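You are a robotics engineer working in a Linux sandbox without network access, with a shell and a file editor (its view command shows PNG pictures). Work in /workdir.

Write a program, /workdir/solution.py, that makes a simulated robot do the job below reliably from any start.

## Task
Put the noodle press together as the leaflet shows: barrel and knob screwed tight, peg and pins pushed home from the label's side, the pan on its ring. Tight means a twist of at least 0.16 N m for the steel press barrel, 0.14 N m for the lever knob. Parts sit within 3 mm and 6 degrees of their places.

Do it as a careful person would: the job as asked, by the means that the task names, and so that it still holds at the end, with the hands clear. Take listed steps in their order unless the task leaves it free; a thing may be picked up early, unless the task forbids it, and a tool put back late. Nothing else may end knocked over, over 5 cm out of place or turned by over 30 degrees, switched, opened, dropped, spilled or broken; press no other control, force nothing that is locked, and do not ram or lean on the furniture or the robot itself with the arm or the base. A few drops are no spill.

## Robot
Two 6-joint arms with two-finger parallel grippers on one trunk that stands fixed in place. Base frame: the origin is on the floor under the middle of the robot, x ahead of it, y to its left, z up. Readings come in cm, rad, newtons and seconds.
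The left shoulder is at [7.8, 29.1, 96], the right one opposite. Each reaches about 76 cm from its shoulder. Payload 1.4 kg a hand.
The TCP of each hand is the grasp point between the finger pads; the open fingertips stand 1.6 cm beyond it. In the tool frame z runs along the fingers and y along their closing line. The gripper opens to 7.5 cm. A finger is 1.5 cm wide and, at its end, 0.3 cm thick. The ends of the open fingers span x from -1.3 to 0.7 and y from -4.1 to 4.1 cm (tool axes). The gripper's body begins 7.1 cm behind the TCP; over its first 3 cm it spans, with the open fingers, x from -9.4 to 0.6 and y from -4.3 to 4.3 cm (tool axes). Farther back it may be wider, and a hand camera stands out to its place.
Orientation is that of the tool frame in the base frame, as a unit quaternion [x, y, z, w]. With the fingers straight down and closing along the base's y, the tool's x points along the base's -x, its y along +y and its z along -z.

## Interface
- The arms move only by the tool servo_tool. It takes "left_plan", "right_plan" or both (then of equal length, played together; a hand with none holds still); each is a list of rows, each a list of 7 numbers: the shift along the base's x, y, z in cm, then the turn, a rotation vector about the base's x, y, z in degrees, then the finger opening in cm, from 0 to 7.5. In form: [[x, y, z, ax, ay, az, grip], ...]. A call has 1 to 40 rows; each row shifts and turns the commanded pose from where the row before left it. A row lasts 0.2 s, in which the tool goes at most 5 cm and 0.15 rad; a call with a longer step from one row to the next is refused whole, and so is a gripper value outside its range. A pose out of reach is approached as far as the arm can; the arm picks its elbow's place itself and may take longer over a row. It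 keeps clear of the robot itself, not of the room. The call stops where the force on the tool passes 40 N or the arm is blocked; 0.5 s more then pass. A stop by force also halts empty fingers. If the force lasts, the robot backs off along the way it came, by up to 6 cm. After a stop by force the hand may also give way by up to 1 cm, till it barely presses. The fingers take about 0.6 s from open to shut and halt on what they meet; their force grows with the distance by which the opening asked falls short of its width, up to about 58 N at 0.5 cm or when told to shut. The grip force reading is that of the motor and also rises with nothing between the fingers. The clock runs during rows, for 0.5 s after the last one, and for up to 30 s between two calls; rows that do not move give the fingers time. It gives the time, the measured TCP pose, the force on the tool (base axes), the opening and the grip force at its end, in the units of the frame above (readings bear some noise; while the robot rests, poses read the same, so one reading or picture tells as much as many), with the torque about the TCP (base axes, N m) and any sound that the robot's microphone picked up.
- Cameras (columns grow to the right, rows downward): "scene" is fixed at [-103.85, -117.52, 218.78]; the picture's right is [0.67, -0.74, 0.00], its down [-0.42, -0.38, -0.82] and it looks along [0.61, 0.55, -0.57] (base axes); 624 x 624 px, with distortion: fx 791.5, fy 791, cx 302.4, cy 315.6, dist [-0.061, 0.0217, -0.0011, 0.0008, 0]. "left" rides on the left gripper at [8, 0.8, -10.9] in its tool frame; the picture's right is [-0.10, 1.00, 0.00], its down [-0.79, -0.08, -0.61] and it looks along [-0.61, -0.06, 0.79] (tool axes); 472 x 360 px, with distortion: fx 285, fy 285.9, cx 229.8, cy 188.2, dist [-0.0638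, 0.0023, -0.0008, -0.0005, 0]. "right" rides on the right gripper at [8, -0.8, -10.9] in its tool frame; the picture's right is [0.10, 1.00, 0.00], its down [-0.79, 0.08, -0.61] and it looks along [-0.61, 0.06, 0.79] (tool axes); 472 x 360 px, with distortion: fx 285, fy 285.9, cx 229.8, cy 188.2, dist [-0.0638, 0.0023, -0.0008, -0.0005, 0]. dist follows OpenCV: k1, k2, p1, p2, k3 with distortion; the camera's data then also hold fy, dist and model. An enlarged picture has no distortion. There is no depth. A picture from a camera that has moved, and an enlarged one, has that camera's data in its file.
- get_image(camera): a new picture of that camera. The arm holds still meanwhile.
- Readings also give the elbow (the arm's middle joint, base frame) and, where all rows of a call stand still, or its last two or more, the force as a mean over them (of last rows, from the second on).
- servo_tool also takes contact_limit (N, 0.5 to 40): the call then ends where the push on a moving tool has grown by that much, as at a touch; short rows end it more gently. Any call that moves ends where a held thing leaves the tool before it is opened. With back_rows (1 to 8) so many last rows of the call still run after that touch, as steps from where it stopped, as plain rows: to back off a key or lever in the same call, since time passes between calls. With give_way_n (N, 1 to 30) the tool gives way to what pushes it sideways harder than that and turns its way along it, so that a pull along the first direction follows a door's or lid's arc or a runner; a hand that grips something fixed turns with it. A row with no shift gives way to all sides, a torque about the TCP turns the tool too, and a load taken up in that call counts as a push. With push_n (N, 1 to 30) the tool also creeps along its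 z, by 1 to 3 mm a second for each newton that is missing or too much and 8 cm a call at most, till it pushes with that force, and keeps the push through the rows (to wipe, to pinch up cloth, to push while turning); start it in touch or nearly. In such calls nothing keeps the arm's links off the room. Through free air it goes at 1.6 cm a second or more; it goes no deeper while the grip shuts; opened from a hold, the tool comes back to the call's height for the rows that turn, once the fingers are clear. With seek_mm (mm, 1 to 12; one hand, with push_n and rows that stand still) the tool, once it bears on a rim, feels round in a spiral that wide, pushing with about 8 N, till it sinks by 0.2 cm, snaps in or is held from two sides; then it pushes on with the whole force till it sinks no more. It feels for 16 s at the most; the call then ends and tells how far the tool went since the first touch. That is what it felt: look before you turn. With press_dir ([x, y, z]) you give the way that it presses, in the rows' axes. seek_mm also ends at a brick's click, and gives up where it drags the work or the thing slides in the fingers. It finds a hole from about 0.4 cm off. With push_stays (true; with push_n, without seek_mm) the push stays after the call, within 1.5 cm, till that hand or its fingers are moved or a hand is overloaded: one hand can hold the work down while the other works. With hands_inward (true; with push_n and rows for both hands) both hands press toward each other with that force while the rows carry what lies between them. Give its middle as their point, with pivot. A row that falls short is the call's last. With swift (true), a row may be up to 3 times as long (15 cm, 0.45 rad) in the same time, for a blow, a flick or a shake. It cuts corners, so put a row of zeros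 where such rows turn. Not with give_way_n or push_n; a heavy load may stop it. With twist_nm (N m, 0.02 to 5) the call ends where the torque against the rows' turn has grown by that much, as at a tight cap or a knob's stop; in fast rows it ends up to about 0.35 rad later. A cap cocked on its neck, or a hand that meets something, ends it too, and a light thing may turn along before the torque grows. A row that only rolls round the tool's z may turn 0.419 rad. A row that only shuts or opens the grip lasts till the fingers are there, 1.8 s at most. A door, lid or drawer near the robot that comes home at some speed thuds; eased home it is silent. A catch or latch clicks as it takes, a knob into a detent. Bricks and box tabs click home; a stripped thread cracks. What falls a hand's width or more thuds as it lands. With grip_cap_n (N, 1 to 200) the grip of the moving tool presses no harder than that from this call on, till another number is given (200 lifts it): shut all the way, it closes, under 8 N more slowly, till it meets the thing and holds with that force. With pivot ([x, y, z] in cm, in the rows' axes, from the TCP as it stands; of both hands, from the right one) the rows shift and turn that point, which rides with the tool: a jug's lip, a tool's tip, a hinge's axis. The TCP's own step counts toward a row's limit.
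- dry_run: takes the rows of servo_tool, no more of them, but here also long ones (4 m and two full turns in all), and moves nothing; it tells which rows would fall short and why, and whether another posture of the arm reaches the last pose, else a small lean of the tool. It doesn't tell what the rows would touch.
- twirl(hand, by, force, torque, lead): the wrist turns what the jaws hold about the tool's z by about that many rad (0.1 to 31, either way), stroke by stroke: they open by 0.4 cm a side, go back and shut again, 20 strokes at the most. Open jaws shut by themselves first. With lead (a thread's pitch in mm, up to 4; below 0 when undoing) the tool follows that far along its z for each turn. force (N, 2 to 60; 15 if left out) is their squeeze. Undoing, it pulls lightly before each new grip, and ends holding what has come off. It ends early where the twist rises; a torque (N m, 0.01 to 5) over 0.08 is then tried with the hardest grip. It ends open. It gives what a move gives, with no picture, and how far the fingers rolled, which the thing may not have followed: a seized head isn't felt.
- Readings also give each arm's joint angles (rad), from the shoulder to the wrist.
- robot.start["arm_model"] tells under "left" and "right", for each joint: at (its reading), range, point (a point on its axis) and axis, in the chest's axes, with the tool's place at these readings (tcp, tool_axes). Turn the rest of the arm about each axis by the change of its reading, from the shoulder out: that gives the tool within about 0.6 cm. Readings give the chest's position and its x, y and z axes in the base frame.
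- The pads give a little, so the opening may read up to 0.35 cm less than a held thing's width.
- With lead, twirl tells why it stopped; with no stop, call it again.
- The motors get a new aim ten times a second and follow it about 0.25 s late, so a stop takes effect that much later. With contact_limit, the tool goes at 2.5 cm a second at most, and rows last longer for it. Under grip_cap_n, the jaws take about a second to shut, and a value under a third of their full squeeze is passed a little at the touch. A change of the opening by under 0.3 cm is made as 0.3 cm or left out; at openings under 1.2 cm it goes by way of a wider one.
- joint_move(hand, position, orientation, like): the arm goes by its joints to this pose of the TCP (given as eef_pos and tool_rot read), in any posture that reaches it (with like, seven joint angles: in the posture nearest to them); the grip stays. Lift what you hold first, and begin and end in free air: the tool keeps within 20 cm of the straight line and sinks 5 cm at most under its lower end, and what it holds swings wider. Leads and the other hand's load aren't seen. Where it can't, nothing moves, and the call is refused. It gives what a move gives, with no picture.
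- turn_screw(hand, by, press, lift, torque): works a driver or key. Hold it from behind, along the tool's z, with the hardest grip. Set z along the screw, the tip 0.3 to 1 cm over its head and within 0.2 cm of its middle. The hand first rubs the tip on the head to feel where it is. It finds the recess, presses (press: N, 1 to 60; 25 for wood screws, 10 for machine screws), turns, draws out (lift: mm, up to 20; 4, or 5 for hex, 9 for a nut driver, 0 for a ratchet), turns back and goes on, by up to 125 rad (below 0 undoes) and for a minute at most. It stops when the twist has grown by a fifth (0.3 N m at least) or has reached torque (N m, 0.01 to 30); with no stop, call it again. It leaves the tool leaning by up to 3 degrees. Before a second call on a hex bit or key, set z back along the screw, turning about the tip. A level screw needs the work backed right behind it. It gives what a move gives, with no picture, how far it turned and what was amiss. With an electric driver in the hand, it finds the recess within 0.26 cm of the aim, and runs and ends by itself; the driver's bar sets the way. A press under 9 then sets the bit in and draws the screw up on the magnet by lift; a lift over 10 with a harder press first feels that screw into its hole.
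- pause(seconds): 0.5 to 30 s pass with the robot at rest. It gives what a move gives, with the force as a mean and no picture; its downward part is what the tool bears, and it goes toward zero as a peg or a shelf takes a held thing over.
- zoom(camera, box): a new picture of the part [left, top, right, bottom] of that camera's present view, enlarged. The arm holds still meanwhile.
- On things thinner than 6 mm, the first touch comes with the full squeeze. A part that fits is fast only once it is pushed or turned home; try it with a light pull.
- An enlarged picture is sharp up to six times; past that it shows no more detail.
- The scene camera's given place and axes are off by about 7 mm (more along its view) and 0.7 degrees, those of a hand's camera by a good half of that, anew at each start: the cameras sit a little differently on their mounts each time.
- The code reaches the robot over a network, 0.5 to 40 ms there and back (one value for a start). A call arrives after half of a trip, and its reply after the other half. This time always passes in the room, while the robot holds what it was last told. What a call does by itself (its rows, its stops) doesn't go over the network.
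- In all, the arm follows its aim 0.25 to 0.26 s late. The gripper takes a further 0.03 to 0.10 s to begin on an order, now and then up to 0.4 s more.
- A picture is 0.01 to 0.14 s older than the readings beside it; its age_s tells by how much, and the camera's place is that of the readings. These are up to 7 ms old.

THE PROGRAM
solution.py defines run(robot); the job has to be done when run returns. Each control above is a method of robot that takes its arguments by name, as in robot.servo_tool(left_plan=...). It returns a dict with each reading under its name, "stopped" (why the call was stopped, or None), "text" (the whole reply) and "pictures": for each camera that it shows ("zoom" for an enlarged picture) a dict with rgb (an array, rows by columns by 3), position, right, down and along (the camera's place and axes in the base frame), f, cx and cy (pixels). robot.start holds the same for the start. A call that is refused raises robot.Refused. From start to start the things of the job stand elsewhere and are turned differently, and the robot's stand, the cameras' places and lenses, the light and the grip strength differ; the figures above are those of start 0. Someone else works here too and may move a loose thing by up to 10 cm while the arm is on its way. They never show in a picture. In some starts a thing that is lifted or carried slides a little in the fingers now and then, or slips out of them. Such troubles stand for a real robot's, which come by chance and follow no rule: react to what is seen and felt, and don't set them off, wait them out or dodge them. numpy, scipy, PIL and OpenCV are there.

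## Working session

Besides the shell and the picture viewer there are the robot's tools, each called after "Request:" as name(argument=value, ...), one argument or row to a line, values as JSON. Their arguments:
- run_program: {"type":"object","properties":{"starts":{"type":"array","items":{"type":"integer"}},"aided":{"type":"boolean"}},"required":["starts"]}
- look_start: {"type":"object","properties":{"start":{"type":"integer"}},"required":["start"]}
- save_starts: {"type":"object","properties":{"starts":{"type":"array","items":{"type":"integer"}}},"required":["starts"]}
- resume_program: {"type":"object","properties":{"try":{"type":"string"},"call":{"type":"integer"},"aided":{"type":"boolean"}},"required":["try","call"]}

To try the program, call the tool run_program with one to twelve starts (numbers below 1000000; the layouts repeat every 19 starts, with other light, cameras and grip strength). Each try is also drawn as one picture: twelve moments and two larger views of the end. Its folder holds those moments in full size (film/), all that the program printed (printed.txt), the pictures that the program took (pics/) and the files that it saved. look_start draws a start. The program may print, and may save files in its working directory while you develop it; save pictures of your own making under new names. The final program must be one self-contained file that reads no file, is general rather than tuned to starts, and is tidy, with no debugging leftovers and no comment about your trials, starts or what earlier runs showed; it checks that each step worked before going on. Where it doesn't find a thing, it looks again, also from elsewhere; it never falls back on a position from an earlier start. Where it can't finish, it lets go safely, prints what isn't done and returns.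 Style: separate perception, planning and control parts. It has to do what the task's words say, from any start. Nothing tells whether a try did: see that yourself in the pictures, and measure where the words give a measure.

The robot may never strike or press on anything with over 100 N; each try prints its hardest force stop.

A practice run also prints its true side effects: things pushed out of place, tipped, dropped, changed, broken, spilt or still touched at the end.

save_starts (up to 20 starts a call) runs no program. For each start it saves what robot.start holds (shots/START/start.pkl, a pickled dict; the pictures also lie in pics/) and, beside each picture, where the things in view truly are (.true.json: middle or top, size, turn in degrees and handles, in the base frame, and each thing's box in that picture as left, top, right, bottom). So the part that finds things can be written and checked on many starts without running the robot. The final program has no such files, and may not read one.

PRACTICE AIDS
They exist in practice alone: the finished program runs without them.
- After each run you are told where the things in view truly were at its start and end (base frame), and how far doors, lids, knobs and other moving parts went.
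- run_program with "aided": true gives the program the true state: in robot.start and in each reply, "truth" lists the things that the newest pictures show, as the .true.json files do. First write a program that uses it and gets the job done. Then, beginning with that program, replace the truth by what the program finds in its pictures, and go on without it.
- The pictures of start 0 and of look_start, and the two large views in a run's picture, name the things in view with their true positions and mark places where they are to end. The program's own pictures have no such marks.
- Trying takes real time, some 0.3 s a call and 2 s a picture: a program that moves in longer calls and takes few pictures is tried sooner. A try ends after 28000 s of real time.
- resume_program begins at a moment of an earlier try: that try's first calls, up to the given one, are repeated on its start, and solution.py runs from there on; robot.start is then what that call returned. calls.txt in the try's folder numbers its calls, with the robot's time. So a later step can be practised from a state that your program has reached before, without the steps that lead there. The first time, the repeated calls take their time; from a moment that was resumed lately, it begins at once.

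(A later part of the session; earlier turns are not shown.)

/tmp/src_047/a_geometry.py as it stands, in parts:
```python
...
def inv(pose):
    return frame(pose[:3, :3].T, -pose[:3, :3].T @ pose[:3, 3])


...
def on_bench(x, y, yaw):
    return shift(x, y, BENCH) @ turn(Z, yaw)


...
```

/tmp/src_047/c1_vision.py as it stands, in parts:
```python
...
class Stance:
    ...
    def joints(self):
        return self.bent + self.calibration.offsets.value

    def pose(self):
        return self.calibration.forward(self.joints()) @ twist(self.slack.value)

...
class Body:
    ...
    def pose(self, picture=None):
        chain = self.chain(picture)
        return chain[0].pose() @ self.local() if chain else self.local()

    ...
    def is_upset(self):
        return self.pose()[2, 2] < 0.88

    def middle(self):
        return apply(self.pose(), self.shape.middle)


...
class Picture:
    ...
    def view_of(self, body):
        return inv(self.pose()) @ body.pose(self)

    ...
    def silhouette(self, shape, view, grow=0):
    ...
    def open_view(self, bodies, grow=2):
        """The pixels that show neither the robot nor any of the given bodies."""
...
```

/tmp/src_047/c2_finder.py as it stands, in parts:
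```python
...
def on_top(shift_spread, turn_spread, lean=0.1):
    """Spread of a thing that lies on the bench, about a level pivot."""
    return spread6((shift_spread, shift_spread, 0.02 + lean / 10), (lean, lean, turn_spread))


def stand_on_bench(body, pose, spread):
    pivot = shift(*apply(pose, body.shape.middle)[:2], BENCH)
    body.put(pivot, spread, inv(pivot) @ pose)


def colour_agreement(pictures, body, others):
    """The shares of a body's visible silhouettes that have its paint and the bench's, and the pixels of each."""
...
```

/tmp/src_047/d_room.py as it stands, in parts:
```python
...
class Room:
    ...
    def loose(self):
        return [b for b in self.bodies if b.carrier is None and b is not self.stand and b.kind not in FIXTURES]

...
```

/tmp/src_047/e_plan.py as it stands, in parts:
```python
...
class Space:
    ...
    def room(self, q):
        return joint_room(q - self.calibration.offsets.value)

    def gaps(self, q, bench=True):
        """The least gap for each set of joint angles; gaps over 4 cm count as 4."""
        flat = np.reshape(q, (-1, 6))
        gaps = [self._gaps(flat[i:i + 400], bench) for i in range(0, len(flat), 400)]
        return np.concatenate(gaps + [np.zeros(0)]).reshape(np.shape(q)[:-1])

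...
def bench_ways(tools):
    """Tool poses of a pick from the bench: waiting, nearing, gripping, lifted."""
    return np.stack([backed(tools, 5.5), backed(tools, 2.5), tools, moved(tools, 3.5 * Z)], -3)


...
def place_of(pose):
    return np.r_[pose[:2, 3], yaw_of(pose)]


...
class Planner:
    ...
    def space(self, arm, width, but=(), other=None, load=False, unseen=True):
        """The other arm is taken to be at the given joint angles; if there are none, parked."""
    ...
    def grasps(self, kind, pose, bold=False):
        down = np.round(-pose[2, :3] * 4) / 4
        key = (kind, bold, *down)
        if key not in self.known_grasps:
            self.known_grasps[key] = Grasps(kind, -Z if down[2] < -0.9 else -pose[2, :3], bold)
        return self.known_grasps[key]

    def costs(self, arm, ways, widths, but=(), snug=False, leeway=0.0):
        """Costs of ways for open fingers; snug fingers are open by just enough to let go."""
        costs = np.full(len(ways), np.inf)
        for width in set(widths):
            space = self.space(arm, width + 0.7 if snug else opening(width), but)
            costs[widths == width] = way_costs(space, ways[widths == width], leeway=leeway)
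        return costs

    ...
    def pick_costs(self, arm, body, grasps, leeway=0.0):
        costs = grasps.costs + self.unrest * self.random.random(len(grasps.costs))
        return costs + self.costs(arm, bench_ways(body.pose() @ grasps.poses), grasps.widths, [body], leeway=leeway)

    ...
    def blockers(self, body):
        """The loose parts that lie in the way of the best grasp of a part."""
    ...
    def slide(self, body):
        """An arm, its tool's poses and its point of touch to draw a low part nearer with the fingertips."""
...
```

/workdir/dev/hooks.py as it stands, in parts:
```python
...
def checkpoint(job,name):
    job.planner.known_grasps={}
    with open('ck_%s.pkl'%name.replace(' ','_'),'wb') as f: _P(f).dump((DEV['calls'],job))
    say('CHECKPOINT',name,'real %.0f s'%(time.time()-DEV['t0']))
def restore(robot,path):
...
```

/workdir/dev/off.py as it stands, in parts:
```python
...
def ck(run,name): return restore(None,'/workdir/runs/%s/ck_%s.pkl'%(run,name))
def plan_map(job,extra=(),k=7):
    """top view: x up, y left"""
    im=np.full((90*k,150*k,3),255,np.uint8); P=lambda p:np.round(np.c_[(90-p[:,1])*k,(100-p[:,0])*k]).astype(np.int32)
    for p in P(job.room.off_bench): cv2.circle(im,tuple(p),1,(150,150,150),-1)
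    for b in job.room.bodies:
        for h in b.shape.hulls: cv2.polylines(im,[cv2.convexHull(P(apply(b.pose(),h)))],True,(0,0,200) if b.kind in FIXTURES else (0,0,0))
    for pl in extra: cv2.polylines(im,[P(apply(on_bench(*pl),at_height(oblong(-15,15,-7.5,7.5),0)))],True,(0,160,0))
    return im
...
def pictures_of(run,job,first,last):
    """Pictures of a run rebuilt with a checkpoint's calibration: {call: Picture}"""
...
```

```bash
cd /workdir && sed -n '14,235p' src/e_plan.py && sed -n '443,466p;533,592p' src/e_plan.py
```

```text
class Stuck(Exception):
    """A step that did not work out."""


class Halted(Stuck):
    """A move that the robot ended early."""


class Space:
    """The clearance of one arm, and of what it carries, from everything else."""

    def __init__(self, arm, solids, other, width, load=None):
        self.hand, self.calibration, self.other, self.width = arm.hand, arm.calibration, other, width
        self.solids = [(shape, inv(pose), apply(pose, shape.middle), pad) for shape, pose, pad in solids]
        self.riding = hand_balls(width)
        self.riding[-len(HAND_BALLS):, 3] += 0.4
        self.outer = len(self.riding) - 2
        if load is not None:
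            self.riding = np.vstack([self.riding, np.c_[load, np.zeros(len(load))]])

    def joints(self, tools):
        return self.calibration.inverse(tools)

    def room(self, q):
        return joint_room(q - self.calibration.offsets.value)

    def gaps(self, q, bench=True):
        """The least gap for each set of joint angles; gaps over 4 cm count as 4."""
        flat = np.reshape(q, (-1, 6))
        gaps = [self._gaps(flat[i:i + 400], bench) for i in range(0, len(flat), 400)]
        return np.concatenate(gaps + [np.zeros(0)]).reshape(np.shape(q)[:-1])

    def _gaps(self, q, bench):
        centres, radii = self.calibration.balls(q, self.riding)
        riders = len(self.riding)
        own = norm(centres[:, self.outer:riders, None] - centres[:, None, riders + 3:]) - radii[riders + 3:]
        least = np.minimum((own - radii[self.outer:riders, None]).min((1, 2)) + 1.0, 4.0)
        centres, radii = centres[:, :-3], radii[:-3] + 0.8 * (np.arange(len(radii) - 3) >= riders)
        gaps = centres[..., 2] - radii - BENCH if bench else np.full(centres.shape[:2], 4.0)
        squares = (centres ** 2).sum(-1)
        for shape, back, middle, pad in self.solids:
            near = squares - 2 * centres @ middle + middle @ middle < (shape.radius + radii + pad + 4) ** 2
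            if near.any():
                found = shape.distance(apply(back, centres[near])) - radii[np.nonzero(near)[1]] - pad
                gaps[near] = np.minimum(gaps[near], found)
        if self.other is not None:
            balls, sizes = self.other
            apart = np.sqrt(np.maximum(squares[..., None] - 2 * centres @ balls.T + (balls ** 2).sum(1), 0))
            gaps = np.minimum(gaps, (apart - sizes).min(-1) - radii - 0.6)
        return np.minimum(gaps.min(1), least)


def straight(a, b, step=0.035):
    return np.linspace(a, b, 2 + int(np.abs(b - a).max() / step))


def find_path(space, start, goal, margin=FREE, trail=(), tries=500):
    """Corner points of a free path in joint space: two trees grow till they meet.

    Their first branches lead up, back, and along the trail by which the arm came."""
    ends = np.array([start, goal])
    end_gaps, end_room = space.gaps(ends) - 0.15, np.minimum(space.room(ends), 0.03) - 1e-6

    def free_part(a, b):
        q = straight(a, b)
        away = np.abs(q[:, None] - ends).max(-1)
        need = np.minimum((end_gaps + 7 * np.maximum(away - 0.04, 0)).min(1), margin)
        bad = (space.gaps(q) < need) | (space.room(q) < end_room.min())
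        return q[:bad.argmax()] if bad.any() else q

    def is_free(a, b):
        return len(free_part(a, b)) == len(straight(a, b))

    if not end_gaps[1] > -0.5:
        raise Stuck("no room for the %s arm" % space.hand)
    if is_free(start, goal):
        return [start, goal]
    random = np.random.default_rng(1)
    trees = [[[start]], [[goal]]]
    for tree, end in zip(trees, ends):
        tool = space.calibration.forward(end)
        ways = [[moved(tool, d * way) for d in (3, 6, 10, 14, 18)] for way in (Z, -tool[:3, 2], (Z - tool[:3, 2]) / 2)]
        for lead in (*space.joints(np.array(ways)), trail[::-1]):
            branch = [end]
            for q in lead:
                if np.isnan(q).any() or not is_free(branch[-1], q):
                    break
                branch = branch + [q]
                tree.append(branch)
    for i in range(tries):
        near, far = (tree[random.integers(len(tree))][-1] for tree in trees[::1 - 2 * (i % 2)])
        target = near + random.uniform(-0.2, 0.6) * (far - near)
        target = target + (0, -0.2, -0.1, 0.1, 0, 0) + random.normal(size=6) * (0.08 + 0.08 * (i // 2 % 7))
        target = np.clip(target, JOINT_LOW + 0.15, JOINT_HIGH - 0.15)
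        for tree in trees[::1 - 2 * (i % 2)]:
            branch = min(tree, key=lambda b: norm(b[-1] - target))
            part = free_part(branch[-1], target)
            if len(part) < 3:
                break
            target = part[-1]
            tree.append(branch + [target])
        if norm(trees[0][-1][-1] - trees[1][-1][-1]) < 1e-9:
            path = trees[0][-1] + trees[1][-1][-2::-1]
            for _ in range(2):
                dense = [start] + [q for a, b in zip(path, path[1:]) for q in np.linspace(a, b, 4)[1:]]
                path, at = [start], 0
                while at < len(dense) - 1:
                    at = next((k for k in range(len(dense) - 1, at + 1, -1) if is_free(dense[at], dense[k])), at + 1)
                    path.append(dense[at])
            return path
    raise Stuck("no free path for the %s arm" % space.hand)


def backed(tools, distance):
    return moved(tools, -distance * tools[..., :3, 2])


def bench_gaps(tools, width):
    """How far the hand stays above the bench."""
    balls = hand_balls(2.0)
    lowest = ((balls[:, :3] @ tools[..., 2, :3, None])[..., 0] - balls[:, 3]).min(-1)
    return tools[..., 2, 3] + lowest - np.abs(tools[..., 2, 1]) * (width - 2.0) / 2 - BENCH


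def way_costs(space, ways, leeway=0.0):
    """Costs of ways (n x k tool poses); infinite where one is out of reach or not clear.

    The first and the last pose need not be met closely, so they may lie nearer to the joints' ends."""
    q = space.joints(ways)
    room = (space.room(q) + np.r_[0.06, np.zeros(q.shape[1] - 2), 0.06]).min(1) + min(0.15 * leeway, 0.04)
    good = (room > ROOM) & (np.abs(np.diff(np.nan_to_num(q), axis=1)).max((1, 2), initial=0) < 0.9)
    good &= bench_gaps(ways, space.width).min(1) + leeway > FINE
    costs = np.full(len(ways), np.inf)
    gaps = space.gaps(q[good], False).min(1, initial=4.0) + leeway
    costs[good] = np.where(gaps > FINE, 0.5 / (np.maximum(gaps, 0) + 0.4) + 0.15 / np.minimum(room[good], 0.4), np.inf)
    return costs


# ======================================================================================
# Planning 2: grasps, and the ways of the parts into the press (in the stand's frame)
# ======================================================================================

def around(count):
    return [np.array([np.cos(a), np.sin(a), 0.0]) for a in np.arange(count) * np.pi / count]


# Holds: the point between the pads, the closing line, the width there, how far the fingers
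# may reach below that point, and a cost.
HOLDS = {
    "stand": [((-9.5, 0, 17.0), Y, 1.8, 9.0, 0.0), ((-9.72, 0, 17.0), X, 3.55, 9.0, 2.0)],
    "die": [((0, 0, z), u, 4.8, dip, cost) for u in around(6)[1::2] for z, dip, cost in ((1.4, 0.4, 0.5), (0.9, 0.6, 0.0))],
    "barrel": [((0, 0, 3.5), u, 4.58, 9.0, 0.0) for u in around(12)],
    "plunger": [((0, 0, 9.0), Y, 3.5, 9.0, 0.0)] + [((0, 0, z), u, 3.5, 9.0, 0.5) for u in around(8) for z in (4.0, 6.0)],
    "upright": [((0, 0, 16.0), Y, 1.6, 0.9, 0.3), ((0, 0, 14.0), Y, 1.6, 9.0, 0.0), ((0, 0, 10.0), Y, 1.6, 9.0, 0.2),
                ((0, 0, 13.6), X, 4.0, 9.0, 0.3), ((0, 0, 10.0), X, 4.0, 9.0, 0.5)],
    "lever": [((x, 0, 1.4), Y, 1.8, 1.0, cost) for x, cost in ((-1.2, 0.0), (-3.3, 0.2), (-5.0, 0.7), (4.0, 1.0))],
    "head": [((0, 0, 1.0), X, 4.2, 0.7, 0.0)] + [((0, y, 1.0), X, 4.2, 0.7, 0.6) for y in (-2.0, 2.0)],
    "knob": [((0, 0, 2.3), u, 3.2, 9.0, 0.0) for u in around(12)],
    "pan": [((0, y, 3.1), X, 1.6, 1.0, cost) for y, cost in ((-7.0, 0.0), (-8.5, 0.3), (-10.0, 0.8))],
    "pin": [((0, y, 0), X, 1.6, 0.55, cost) for y, cost in ((-1.1, 0.0), (-1.6, 0.2))],
    "peg": [((0, y, 0), X, 1.6, 0.55, cost) for y, cost in ((-1.1, 0.0), (-1.6, 0.2))],
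}

# Holds that only serve to move a part on the bench.
MAKESHIFTS = {
    "die": ([((0, 0, 0.85), u, 5.45, 9.0, 2.0) for u in around(6)[::2]]
            + [(1.9 * side * u + 1.25 * Z, Z, 2.5, 9.0, 2.0) for u in around(6) for side in (1, -1)]),
    "barrel": [((0, 0, 2.5), u, 4.58, 9.0, 2.0) for u in around(12)],
    "plunger": [((0, 0, 1.5), u, 3.5, 9.0, 2.0) for u in around(8)],
    "upright": [((0, 0, z), u, width, 9.0, 2.0) for z in (3.0, 6.5) for u, width in ((X, 4.0), (Y, 1.6))],
    "lever": [((x, 0, 1.3), Z, 2.6, 9.0, 2.0 + abs(x) / 5) for x in (1.5, -1.5, -4.5, -7.5)],
    "head": [((0, 0, 1.45), Y, 1.7, 0.45, 2.0)] + [((x, y, 0.9), Z, 1.8, 9.0, 2.0) for x, y in oblong(-1.2, 1.2, -3.1, 3.1)],
    "pin": [((0, 3.5, 0), X, 0.8, 9.0, 5.0)],
    "peg": [((0, 3.5, 0), X, 0.8, 9.0, 5.0)],
    "pan": ([(4.95 * side * u + 3.2 * Z, u, 0.6, 9.0, 3.0) for u in around(12) for side in (1, -1)]
            + [((0, y, 3.07), unit(1.2 * X + side * Z), 1.85, 9.0, 3.0) for y in (-7.5, -9.5, -11.5) for side in (1, -1)]),
}
PRESS_POINTS = {"lever": [(10.0, 0, 1.65), (-12.5, 0, 2.6)], "head": [(0, 1.8, 1.0), (0, -1.8, 1.0)]}


def halfway_poses(kind, pose):
    """The ways to put an upset part down that leave it no worse off, the most upright first."""
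    like = SYMMETRY[kind][::len(SYMMETRY[kind]) // 8 + 1]
    poses = [p @ turned for p in rest_poses(kind)[1:] for turned in like if pose[2, 2] < p[2, 2] + 0.1]
    return sorted(poses, key=lambda p: -p[2, 2])


class Grasps:
    """All grasps of a kind of part: tool poses in its frame, widths and costs.

    Bold grasps are more finely spaced, and on narrow holds the hand may lean sideways."""

    def __init__(self, kind, down, bold):
        found, bottom = [], (np.vstack(SHAPES[kind].hulls) @ down).max()
        for (point, closing, width, dip, cost), tilt, side in itertools.product(
                HOLDS[kind] + MAKESHIFTS.get(kind, []), np.arange(-180, 180, 10 / 3 if bold else 10) * DEG, (1, -1)):
            z = turn(closing, tilt)[:3, :3] @ (Y if closing[2] else -Z)
            axes = np.array([np.cross(side * closing, z), side * closing, z]).T
            low = down @ axes
            if low[2] > -0.1 and abs(low[1]) < (0.7 if 0 < abs(closing[2]) < 1 else 0.2):
                middle, corner = np.array([0, 0, 0.4]), np.array([0.8 * np.clip(3 * low[0], -1, 1), 0, 1.6])
                excess = 0.8 * abs(low[0]) + 1.2 * low[2] - min(dip, bottom - down @ point - 0.25)
                contact = middle + (corner - middle) * max(excess, 0) / max((corner - middle) @ low, 0.1)
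                pose = frame(axes, -axes @ contact)
                balls = hand_balls(width)[-len(HAND_BALLS) if width < 1 else 0:]
                centres = apply(shift(*point) @ pose, balls[:, :3] - np.reshape((0, 1.5, 3), (3, 1, 1)) * Z)
                if (SHAPES[kind].distance(centres) - balls[:, 3]).min() > -0.2:
                    for lean in (0, -10, 10, -20, 20)[:1 + 2 * bold * ((1 < width < 2) + (kind in DRIVEN))]:
                        leaning = shift(*point) @ turn(unit(np.cross(closing, down)), lean * DEG) @ pose
                        found.append((leaning, width, cost + 0.5 * (1 - low[2]) + 0.1 * abs(lean)))
        self.poses, self.widths, self.costs = (np.array([grasp[i] for grasp in found]) for i in range(3))
        self.poses = self.poses.reshape(-1, 4, 4)


def opening(width):
    return min(width + 2.2, 7.5)


SYMMETRY = {"die": turns(Z, 6), "barrel": turns(Z, 24), "knob": turns(Z, 24), "plunger": turns(Z, 2),
            "upright": turns(Z, 2), "head": turns(Z, 2), "pin": turns(Y, 12), "peg": turns(Y, 12),
            "lever": turns(Z, 1), "pan": turns(Z, 1)}

    def grasps(self, kind, pose, bold=False):
        down = np.round(-pose[2, :3] * 4) / 4
        key = (kind, bold, *down)
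        if key not in self.known_grasps:
            self.known_grasps[key] = Grasps(kind, -Z if down[2] < -0.9 else -pose[2, :3], bold)
        return self.known_grasps[key]

    def costs(self, arm, ways, widths, but=(), snug=False, leeway=0.0):
        """Costs of ways for open fingers; snug fingers are open by just enough to let go."""
        costs = np.full(len(ways), np.inf)
        for width in set(widths):
            space = self.space(arm, width + 0.7 if snug else opening(width), but)
            costs[widths == width] = way_costs(space, ways[widths == width], leeway=leeway)
        return costs

    def clearance(self, transfer):
        """How near the arm comes to other things as it takes a part from where that is now believed to be."""
        space = self.space(transfer.arm, opening(transfer.width), [transfer.body])
        return space.gaps(space.joints(bench_ways(transfer.body.pose() @ transfer.grasp)[1:3]), bench=False).min()

    def pick_costs(self, arm, body, grasps, leeway=0.0):
        costs = grasps.costs + self.unrest * self.random.random(len(grasps.costs))
        return costs + self.costs(arm, bench_ways(body.pose() @ grasps.poses), grasps.widths, [body], leeway=leeway)

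    def blockers(self, body):
        """The loose parts that lie in the way of the best grasp of a part."""
        grasps = self.grasps(body.kind, body.pose(), bold=True)
        near = [b for b in self.room.loose() if b is not body and norm(b.middle() - body.middle()) < 18 + b.shape.radius]
        ways, options = bench_ways(body.pose() @ grasps.poses), []
        for arm in self.arms.values():
            costs = grasps.costs + self.costs(arm, ways, grasps.widths, [body] + near)
            few = np.argsort(costs)[:min(np.isfinite(costs).sum(), 60)]
            hits = {b: np.isinf(self.costs(arm, ways[few], grasps.widths[few], [body] + [o for o in near if o is not b]))
                    for b in near}
            for k, i in enumerate(few):
                blocking = [b for b in near if hits[b][k]]
                options.append((costs[i] + 3 * len(blocking), blocking))
        return min(options, key=lambda o: o[0], default=(0, []))[1]

    def spots(self, body, rest, keep_out, shunned):
        """Free poses for a part on the bench, and a cost for each."""
        places = np.c_[self.random.choice(self.room.bench, 3500), self.random.uniform(-np.pi, np.pi, 3500)]
        poses = bench_poses(places) @ shift(*-apply(rest, body.shape.middle)[:2], 0) @ rest
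        skin = body.shape.skin[np.unique(np.round(apply(rest, body.shape.skin)[:, :2] / 1.5), axis=0, return_index=True)[1]]
        points = skin @ np.swapaxes(poses[:, :3, :3], 1, 2) + poses[:, None, :3, 3]
        taken = [apply(b.pose(), b.shape.skin)[:, :2] for b in self.room.bodies if b is not body]
        gaps = cKDTree(np.vstack(taken + [self.room.off_bench])).query(points[..., :2], distance_upper_bound=8)[0].min(1)
        good = np.flatnonzero(gaps > 2.8)
        room = footprint_gaps(keep_out, points[good].reshape(-1, 3)).min(0).reshape(len(good), -1).min(1, initial=9)
        for other in shunned:
            room[norm(points[good, :, :2] - other.middle()[:2]).min(1, initial=99) < 12] = 0
        good, room = good[room > 3.0], room[room > 3.0]
        edge = cKDTree(self.room.off_bench).query(places[good, :2])[0]
        return poses[good], 3 / np.minimum(gaps[good], 8) + 3 / room + np.interp(edge, (4, 9, 12, 20), (45, 35, 2, 0))

    def handover(self, body, leeway):
        """Transfers by which one hand lifts an upset part and the other takes it the right way up, or None."""
        upright = shift(0, 0, BENCH) @ rest_poses(body.kind)[0]
        now, later, pairs = self.grasps(body.kind, body.pose(), leeway > 0), self.grasps(body.kind, upright), []
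        takes = np.flatnonzero((bench_gaps(upright @ later.poses, later.widths + 2.2) > FINE) & (later.poses[:, 2, 2] < -0.7))
        radii = hand_balls(0)[:, 3]
        taking = np.array([apply(later.poses[k], hand_balls(opening(later.widths[k]))[:, :3]) for k in takes])
        for giver in self.arms.values():
            costs = self.pick_costs(giver, body, now, leeway)
            for i in self.random.permutation(np.flatnonzero(np.isfinite(costs)))[:60]:
                giving = apply(now.poses[i], hand_balls(now.widths[i] + 1)[:, :3])
                gaps = (norm(taking[:, :, None] - giving) - radii - radii[:, None]).min((1, 2))
                pairs += [(costs[i] + later.costs[k] + 2 / min(gap, 3), giver, i, k) for k, gap in zip(takes, gaps) if gap > 0.7]
        for _, giver, i, k in sorted(pairs, key=lambda pair: pair[0])[:40]:
            taker, spots = self.partner(giver), np.tile(np.eye(4), (12000, 1, 1))
            spots[:, :3, :3] = Rotation.from_quat(self.random.normal(size=(len(spots), 4))).as_matrix()
            spots[:, :3, 3] = self.random.uniform((30, -20, 86), (50, 15, 108), (len(spots), 3))
            tools = {giver: spots @ now.poses[i], taker: spots @ later.poses[k]}
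            q = {arm: arm.calibration.inverse(np.stack([tool, backed(tool, 5.5)], 1)) for arm, tool in tools.items()}
            room = np.min([self.space(arm, 0).room(q[arm]).min(1) for arm in q], 0)
            for n in np.argsort(-room)[:min((room > 0.2).sum(), 20)]:
                rest = self.space(taker, opening(later.widths[k]), [body])
                arms = Space(taker, [], giver.calibration.balls(q[giver][n, 0], HAND_BALLS), later.widths[k])
                if min(rest.gaps(q[taker][n]).min(), arms.gaps(q[taker][n]).min() + 2,
                       self.space(giver, now.widths[i], [body]).gaps(q[giver][n]).min()) > 2.5:
                    return (Transfer(body, giver, now.poses[i], now.widths[i], 0.0, spots[n]),
                            Transfer(body, taker, later.poses[k], later.widths[k], 0.0))
        return None
```

```bash
cd /workdir && cat > /tmp/t1.py <<'E'
exec(open('/workdir/dev/off.py').read())
run='047_start116'
job=ck(run,'first_upright'); a=job.arms['left']
for w in (a.width,0): print('gap',w,job.planner.space(a,w).gaps(a.joints()))
print([(b.kind,place_of(b.pose()).round(1)) for b in job.room.bodies])
P=pictures_of(run,job,520,597)
for c,p in P.items():
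    print(c,p.camera,[np.round(x,2) for x in colour_agreement([p],job.room.stand,job.room.bodies)])
E
python3 /tmp/t1.py 2>&1 | tail -32 | cut -c1-600; sed -n '/^def colour_agreement/,/^class/p' src/c2_finder.py
```

```text
gap 2.46 0.2817814320502358
gap 0 -0.35160597139007194
[('stand', array([41.1, 23. , -2.7])), ('leaflet', array([81.9,  6.5, -1.6])), ('lever', array([43.8, 63.3, -0.5])), ('block', array([ 52.5, -11.6,   1.6])), ('rest', array([ 33.7, -16.5,   1.9])), ('upright', array([50.5, 25.1, -2.7])), ('plunger', array([37.4, 21.4, -2.7])), ('head', array([ 61.6, -26.9,   0.1])), ('die', array([37.4, 21.4, -2.7])), ('knob', array([ 62.5, -12.6,   0.1])), ('peg', array([ 41. , -12.5,  -3. ])), ('pin', array([ 50.7, -25.9,  -0. ])), ('pin', array([ 31.4, -17.3,  -1.2])), ('barrel', array([37.4, 21.4, -2.7])), ('pan', array([52.8, 42.5, -2.8])), ('upright', ar
521 right [np.float64(0.81), np.float64(0.0), array([10257])]
525 left [np.float64(0.66), np.float64(0.01), array([7063])]
537 left [np.float64(0.94), np.float64(0.0), array([3449])]
538 right [np.float64(0.91), np.float64(0.0), array([36135])]
539 left [np.float64(0.92), np.float64(0.0), array([17356])]
540 right [np.float64(0.88), np.float64(0.0), array([65663])]
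542 left [np.float64(0.85), np.float64(0.0), array([4650])]
543 right [np.float64(0.91), np.float64(0.0), array([36223])]
544 left [np.float64(0.82), np.float64(0.0), array([22215])]
545 right [np.float64(0.91), np.float64(0.0), array([65599])]
557 left [np.float64(0.79), np.float64(0.0), array([6854])]
558 right [np.float64(0.91), np.float64(0.0), array([36223])]
559 left [np.float64(0.78), np.float64(0.0), array([37697])]
560 right [np.float64(0.91), np.float64(0.0), array([65567])]
566 left [np.float64(0.48), np.float64(0.23), array([34752])]
575 left [np.float64(0.54), np.float64(0.21), array([29562])]
582 left [np.float64(0.73), np.float64(0.15), array([17739])]
584 left [np.float64(0.62), np.float64(0.11), array([12721])]
586 left [np.float64(0.81), np.float64(0.02), array([16400])]
590 right [np.float64(0.57), np.float64(0.25), array([15250])]
592 right [np.float64(0.27), np.float64(0.63), array([15074])]
595 right [np.float64(0.45), np.float64(0.39), array([21433])]
def colour_agreement(pictures, body, others):
    """The shares of a body's visible silhouettes that have its paint and the bench's, and the pixels of each."""
    own, bare, counts = 0.0, 0.0, []
    for picture in pictures:
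        mask = picture.silhouette(body.shape, picture.view_of(body))
        if mask.any():
            eye, paints = picture.pose()[:3, 3], picture.paints()
            mask &= picture.open_view([b for b in others if b is not body and
                                       norm(b.middle() - eye) - b.shape.radius < norm(body.middle() - eye)], 0)
            own += sum(paints[p][mask].sum() for p in set(PAINTS.get(body.kind, ["yellow"])))
            bare += np.maximum(paints["green"][mask] - 2.0 * paints["steel"][mask], 0).sum()
        counts.append(mask.sum())
    return own / 255 / max(sum(counts), 1), bare / 255 / max(sum(counts), 1), counts


class Finder:
```

```bash
cd /workdir && cat > /tmp/t2.py <<'E'
exec(open('/workdir/dev/off.py').read())
import time
run='047_start116'
job=ck(run,'plunger'); pl=job.planner
b=[b for b in job.room.loose() if b.is_upset()][0]
p0=b.pose(); print(p0.round(2), b.middle())
ims=[]
for place in (None,(60.92,36.87,-2.81),(67.04,36.55,2.92)):
    if place: stand_on_bench(b,on_bench(*place)@inv(on_bench(*place_of(p0)))@p0,on_top(.3,3))
    print(place,b.middle().round(1))
    for lw in (0,.35,.7):
        g=pl.grasps(b.kind,b.pose(),lw>0)
        t=time.time(); print(lw,len(g.poses),[np.isfinite(pl.pick_costs(a,b,g,lw)).sum() for a in job.arms.values()],[np.isfinite(pl.costs(a,bench_ways(b.pose()@g.poses),g.widths,job.room.bodies,leeway=lw)).sum() for a in job.arms.values()],time.time()-t)
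    print([x.kind for x in pl.blockers(b)]); t=time.time()
    s=pl.slide(b); print(s[0].hand,s[1][1][:3,3],s[1][3][:3,3],time.time()-t)
    ims.append(plan_map(job,k=5)[50:400,50:500])
cv2.imwrite('/tmp/v.png',np.hstack(ims))
E
python3 /tmp/t2.py 2>&1 | tail -32 | cut -c1-300
```

```text
[[-0.99 -0.    0.13 65.34]
 [-0.13  0.01 -0.99 41.31]
 [ 0.   -1.   -0.01 74.98]
 [ 0.    0.    0.    1.  ]] [66.48 32.89 74.89]
None [66.5 32.9 74.9]
0 111 [np.int64(0), np.int64(0)] [np.int64(0), np.int64(0)] 0.0036983489990234375
0.35 329 [np.int64(0), np.int64(0)] [np.int64(0), np.int64(0)] 0.006705760955810547
0.7 329 [np.int64(0), np.int64(0)] [np.int64(0), np.int64(0)] 0.005364656448364258
[]
left [65.59 38.24 77.54] [60.9  33.05 77.54] 9.340972185134888
(60.92, 36.87, -2.81) [63.7 28.8 74.9]
0 111 [np.int64(0), np.int64(0)] [np.int64(0), np.int64(0)] 0.002983570098876953
0.35 329 [np.int64(0), np.int64(0)] [np.int64(0), np.int64(0)] 0.00440526008605957
0.7 329 [np.int64(0), np.int64(0)] [np.int64(0), np.int64(0)] 0.004241943359375
[]
left [65.73 21.8  77.36] [61.82 20.95 77.36] 11.702580451965332
(67.04, 36.55, 2.92) [65.2 28.3 74.9]
0 111 [np.int64(0), np.int64(0)] [np.int64(0), np.int64(0)] 0.0031425952911376953
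0.35 329 [np.int64(0), np.int64(0)] [np.int64(0), np.int64(0)] 0.004695415496826172
0.7 329 [np.int64(0), np.int64(0)] [np.int64(0), np.int64(0)] 0.004426479339599609
[]
left [64.68 26.55 77.51] [61.52 32.79 77.51] 11.242050886154175
```

View /tmp/v.png

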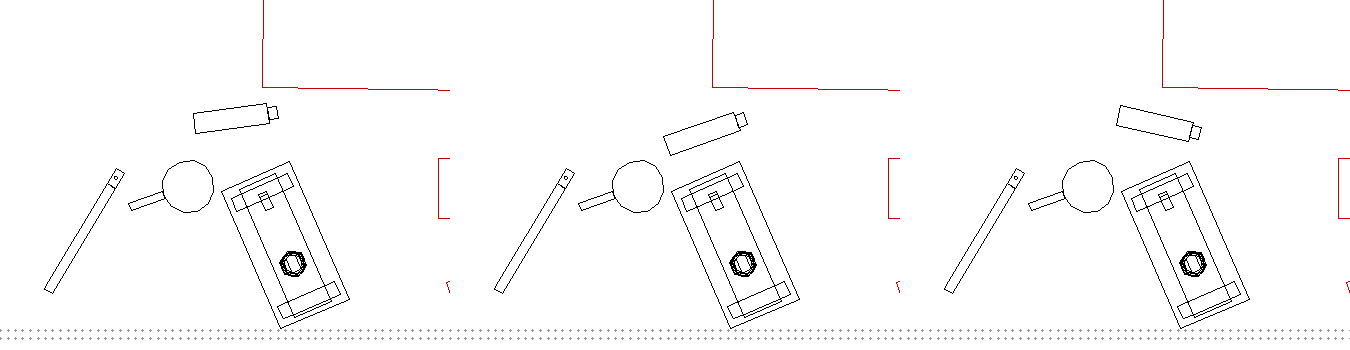

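```bash
cd /workdir && cat dev/fakeupset.py | cut -c1-300; cat > /tmp/t3.py <<'E'
exec(open('/workdir/dev/off.py').read())
import sys
for run in sys.argv[1:]:
    names=[(int(l[1:l.index(']')]),l.split('CHECKPOINT ')[1].split(' real')[0].replace(' ','_')) for l in open('/workdir/runs/%s/log.txt'%run) if 'CHECKPOINT' in l]
    ref={int(l[1:l.index(']')]) for l in open('/workdir/runs/%s/log.txt'%run) if ' paint ' in l}
    out=[]
    for (c0,n),(c1,_) in zip(names[1:],names[2:]):
        job=ck(run,n)
        for c in ref:
          if c0<c<c1:
            for p in pictures_of(run,job,c,c).values():
                pa,ba,co=colour_agreement([p],job.room.stand,job.room.bodies)
                if co[0]>150: out.append((round(float(ba),3),int(co[0]),c))
    print(run,len(out),sorted(out)[-4:],flush=True)
E
python3 /tmp/t3.py 047_start10{5,6,7,8,9} 046_start{93,94,95,97} 2>&1 | tail -12 | cut -c1-200 & python3 /tmp/t3.py 047_start11{0,1,2,3,4,5} 046_start{98,99,100} 2>&1 | tail -12| cut -c1-200; wait
```

```text
import sys,time
exec(open('/workdir/dev/fakejob.py').read().split("for s in map(int")[0])
for kind in sys.argv[1:]:
  for k,rest in list(enumerate(rest_poses(kind)))[1:]:
    out=[]
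    for s in (3,9,15,5):
        robot,job=fake_job(s); LOG.clear(); t0=time.time(); rng=np.random.default_rng(s+k)
        b=next(b for b in job.room.bodies if b.kind==kind); m=b.middle()
        others=np.vstack([apply(o.pose(),o.shape.skin)[:,:2] for o in job.room.bodies if o is not b])
        for i in range(300):
            P=on_bench(*(m[:2]+rng.normal(size=2)*(1+i/30)),rng.uniform(-3,3))@shift(*-apply(rest,b.shape.middle)[:2],0)@rest
            if cKDTree(others).query(apply(P,b.shape.skin)[:,:2])[0].min()>2.5 and footprint_gaps(place_of(job.room.stand.pose())[None],P[None,:3,3]).min()>2: break
        stand_on_bench(b,P,on_top(.3,3)); seq=[]
        try:
            for i in range(5):
                job.relay(b,place_of(job.room.stand.pose())[None]); seq.append('H'*any('handover' in str(l) for l in LOG)+'P'*any('pull' in str(l) for l in LOG)+'%.1f'%b.pose()[2,2]); LOG.clear()
                if b.pose()[2,2]>0.88: break
        except Stuck as e: seq.append(str(e)[:14]+"@"+traceback.extract_tb(e.__traceback__)[min(2,len(traceback.extract_tb(e.__traceback__))-1)].name)
        out.append('(%d,%d) %s %.0fs'%(m[0],m[1],'>'.join(seq),time.time()-t0))
    print(kind,np.round(DOWNS[kind][k],1),' | '.join(out),flush=True)
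047_start105 13 [(0.001, 6755, 959), (0.002, 208, 701), (0.007, 2565, 846), (0.022, 22441, 859)]
047_start106 15 [(0.001, 27010, 457), (0.006, 31561, 664), (0.009, 20924, 953), (0.072, 4856, 903)]
047_start107 17 [(0.005, 15348, 806), (0.031, 4650, 571), (0.065, 2116, 573), (0.905, 1799, 785)]
047_start108 5 [(0.0, 17029, 360), (0.0, 19216, 626), (0.0, 28966, 628), (0.001, 9284, 160)]
047_start109 11 [(0.0, 17377, 358), (0.001, 10118, 936), (0.008, 10173, 883), (0.032, 4216, 867)]
046_start93 0 []
046_start94 0 []
046_start95 0 []
046_start97 0 []
047_start110 15 [(0.006, 23316, 811), (0.053, 517, 644), (0.074, 7585, 761), (0.142, 5677, 764)]
047_start111 9 [(0.0, 28989, 995), (0.003, 29185, 709), (0.051, 27872, 992), (0.181, 30943, 778)]
047_start112 16 [(0.0, 27599, 341), (0.001, 3698, 756), (0.003, 11432, 1108), (0.007, 291, 663)]
047_start113 14 [(0.002, 1099, 775), (0.003, 1226, 580), (0.004, 7133, 527), (0.008, 14684, 592)]
047_start114 11 [(0.003, 35537, 295), (0.008, 7940, 408), (0.009, 21685, 738), (0.043, 9025, 618)]
047_start115 10 [(0.001, 22130, 784), (0.001, 22811, 893), (0.005, 7664, 457), (0.454, 101627, 891)]
046_start98 0 []
046_start99 0 []
046_start100 0 []
```

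```bash
cd /workdir && cat > /tmp/t4.py <<'E'
exec(open('/workdir/dev/off.py').read())
ims=[]
for run,c in (('047_start115',891),('047_start111',778),('047_start107',785),('047_start110',764),('047_start106',903),('047_start110',761)):
    names=[(int(l[1:l.index(']')]),l.split('CHECKPOINT ')[1].split(' real')[0].replace(' ','_')) for l in open('/workdir/runs/%s/log.txt'%run) if 'CHECKPOINT' in l]
    n=[n for c0,n in names if c0<c][-1]; job=ck(run,n); p=pictures_of(run,job,c,c)[c]; body=job.room.stand
    mask=p.silhouette(body.shape,p.view_of(body))&p.open_view([],0)
    im=np.ascontiguousarray(p.rgb[...,::-1]).astype(np.uint8); cs,_=cv2.findContours(mask.astype(np.uint8),cv2.RETR_LIST,cv2.CHAIN_APPROX_NONE); cv2.drawContours(im,cs,-1,(255,0,255),1); ims.append(im); print(run,n)
cv2.imwrite('/tmp/v.png',np.vstack([np.hstack(ims[:3]),np.hstack(ims[3:])]))
E
python3 /tmp/t4.py | tail; sed -n '/    def silhouette/,/    def open_view/p' src/c1_vision.py
```

```text
047_start115 pivot_pin_again9
047_start111 pivot_pin
047_start107 pivot_pin
047_start110 pivot_pin_again9
047_start106 pivot_pin_again9
047_start110 pivot_pin_again9
    def silhouette(self, shape, view, grow=0):
        mask = np.zeros(self.rgb.shape[:2], np.uint8)
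        for hull in shape.hulls:
            seen = apply(view, hull)
            if seen[:, 2].max() > 2:
                seen[:, 2] = np.maximum(seen[:, 2], 1.0)
                cv2.fillConvexPoly(mask, cv2.convexHull(np.round(self.project(seen)).astype(np.int32)), 1)
        return cv2.dilate(mask, np.ones((2 * grow + 1,) * 2, np.uint8)) > 0

    def open_view(self, bodies, grow=2):
```

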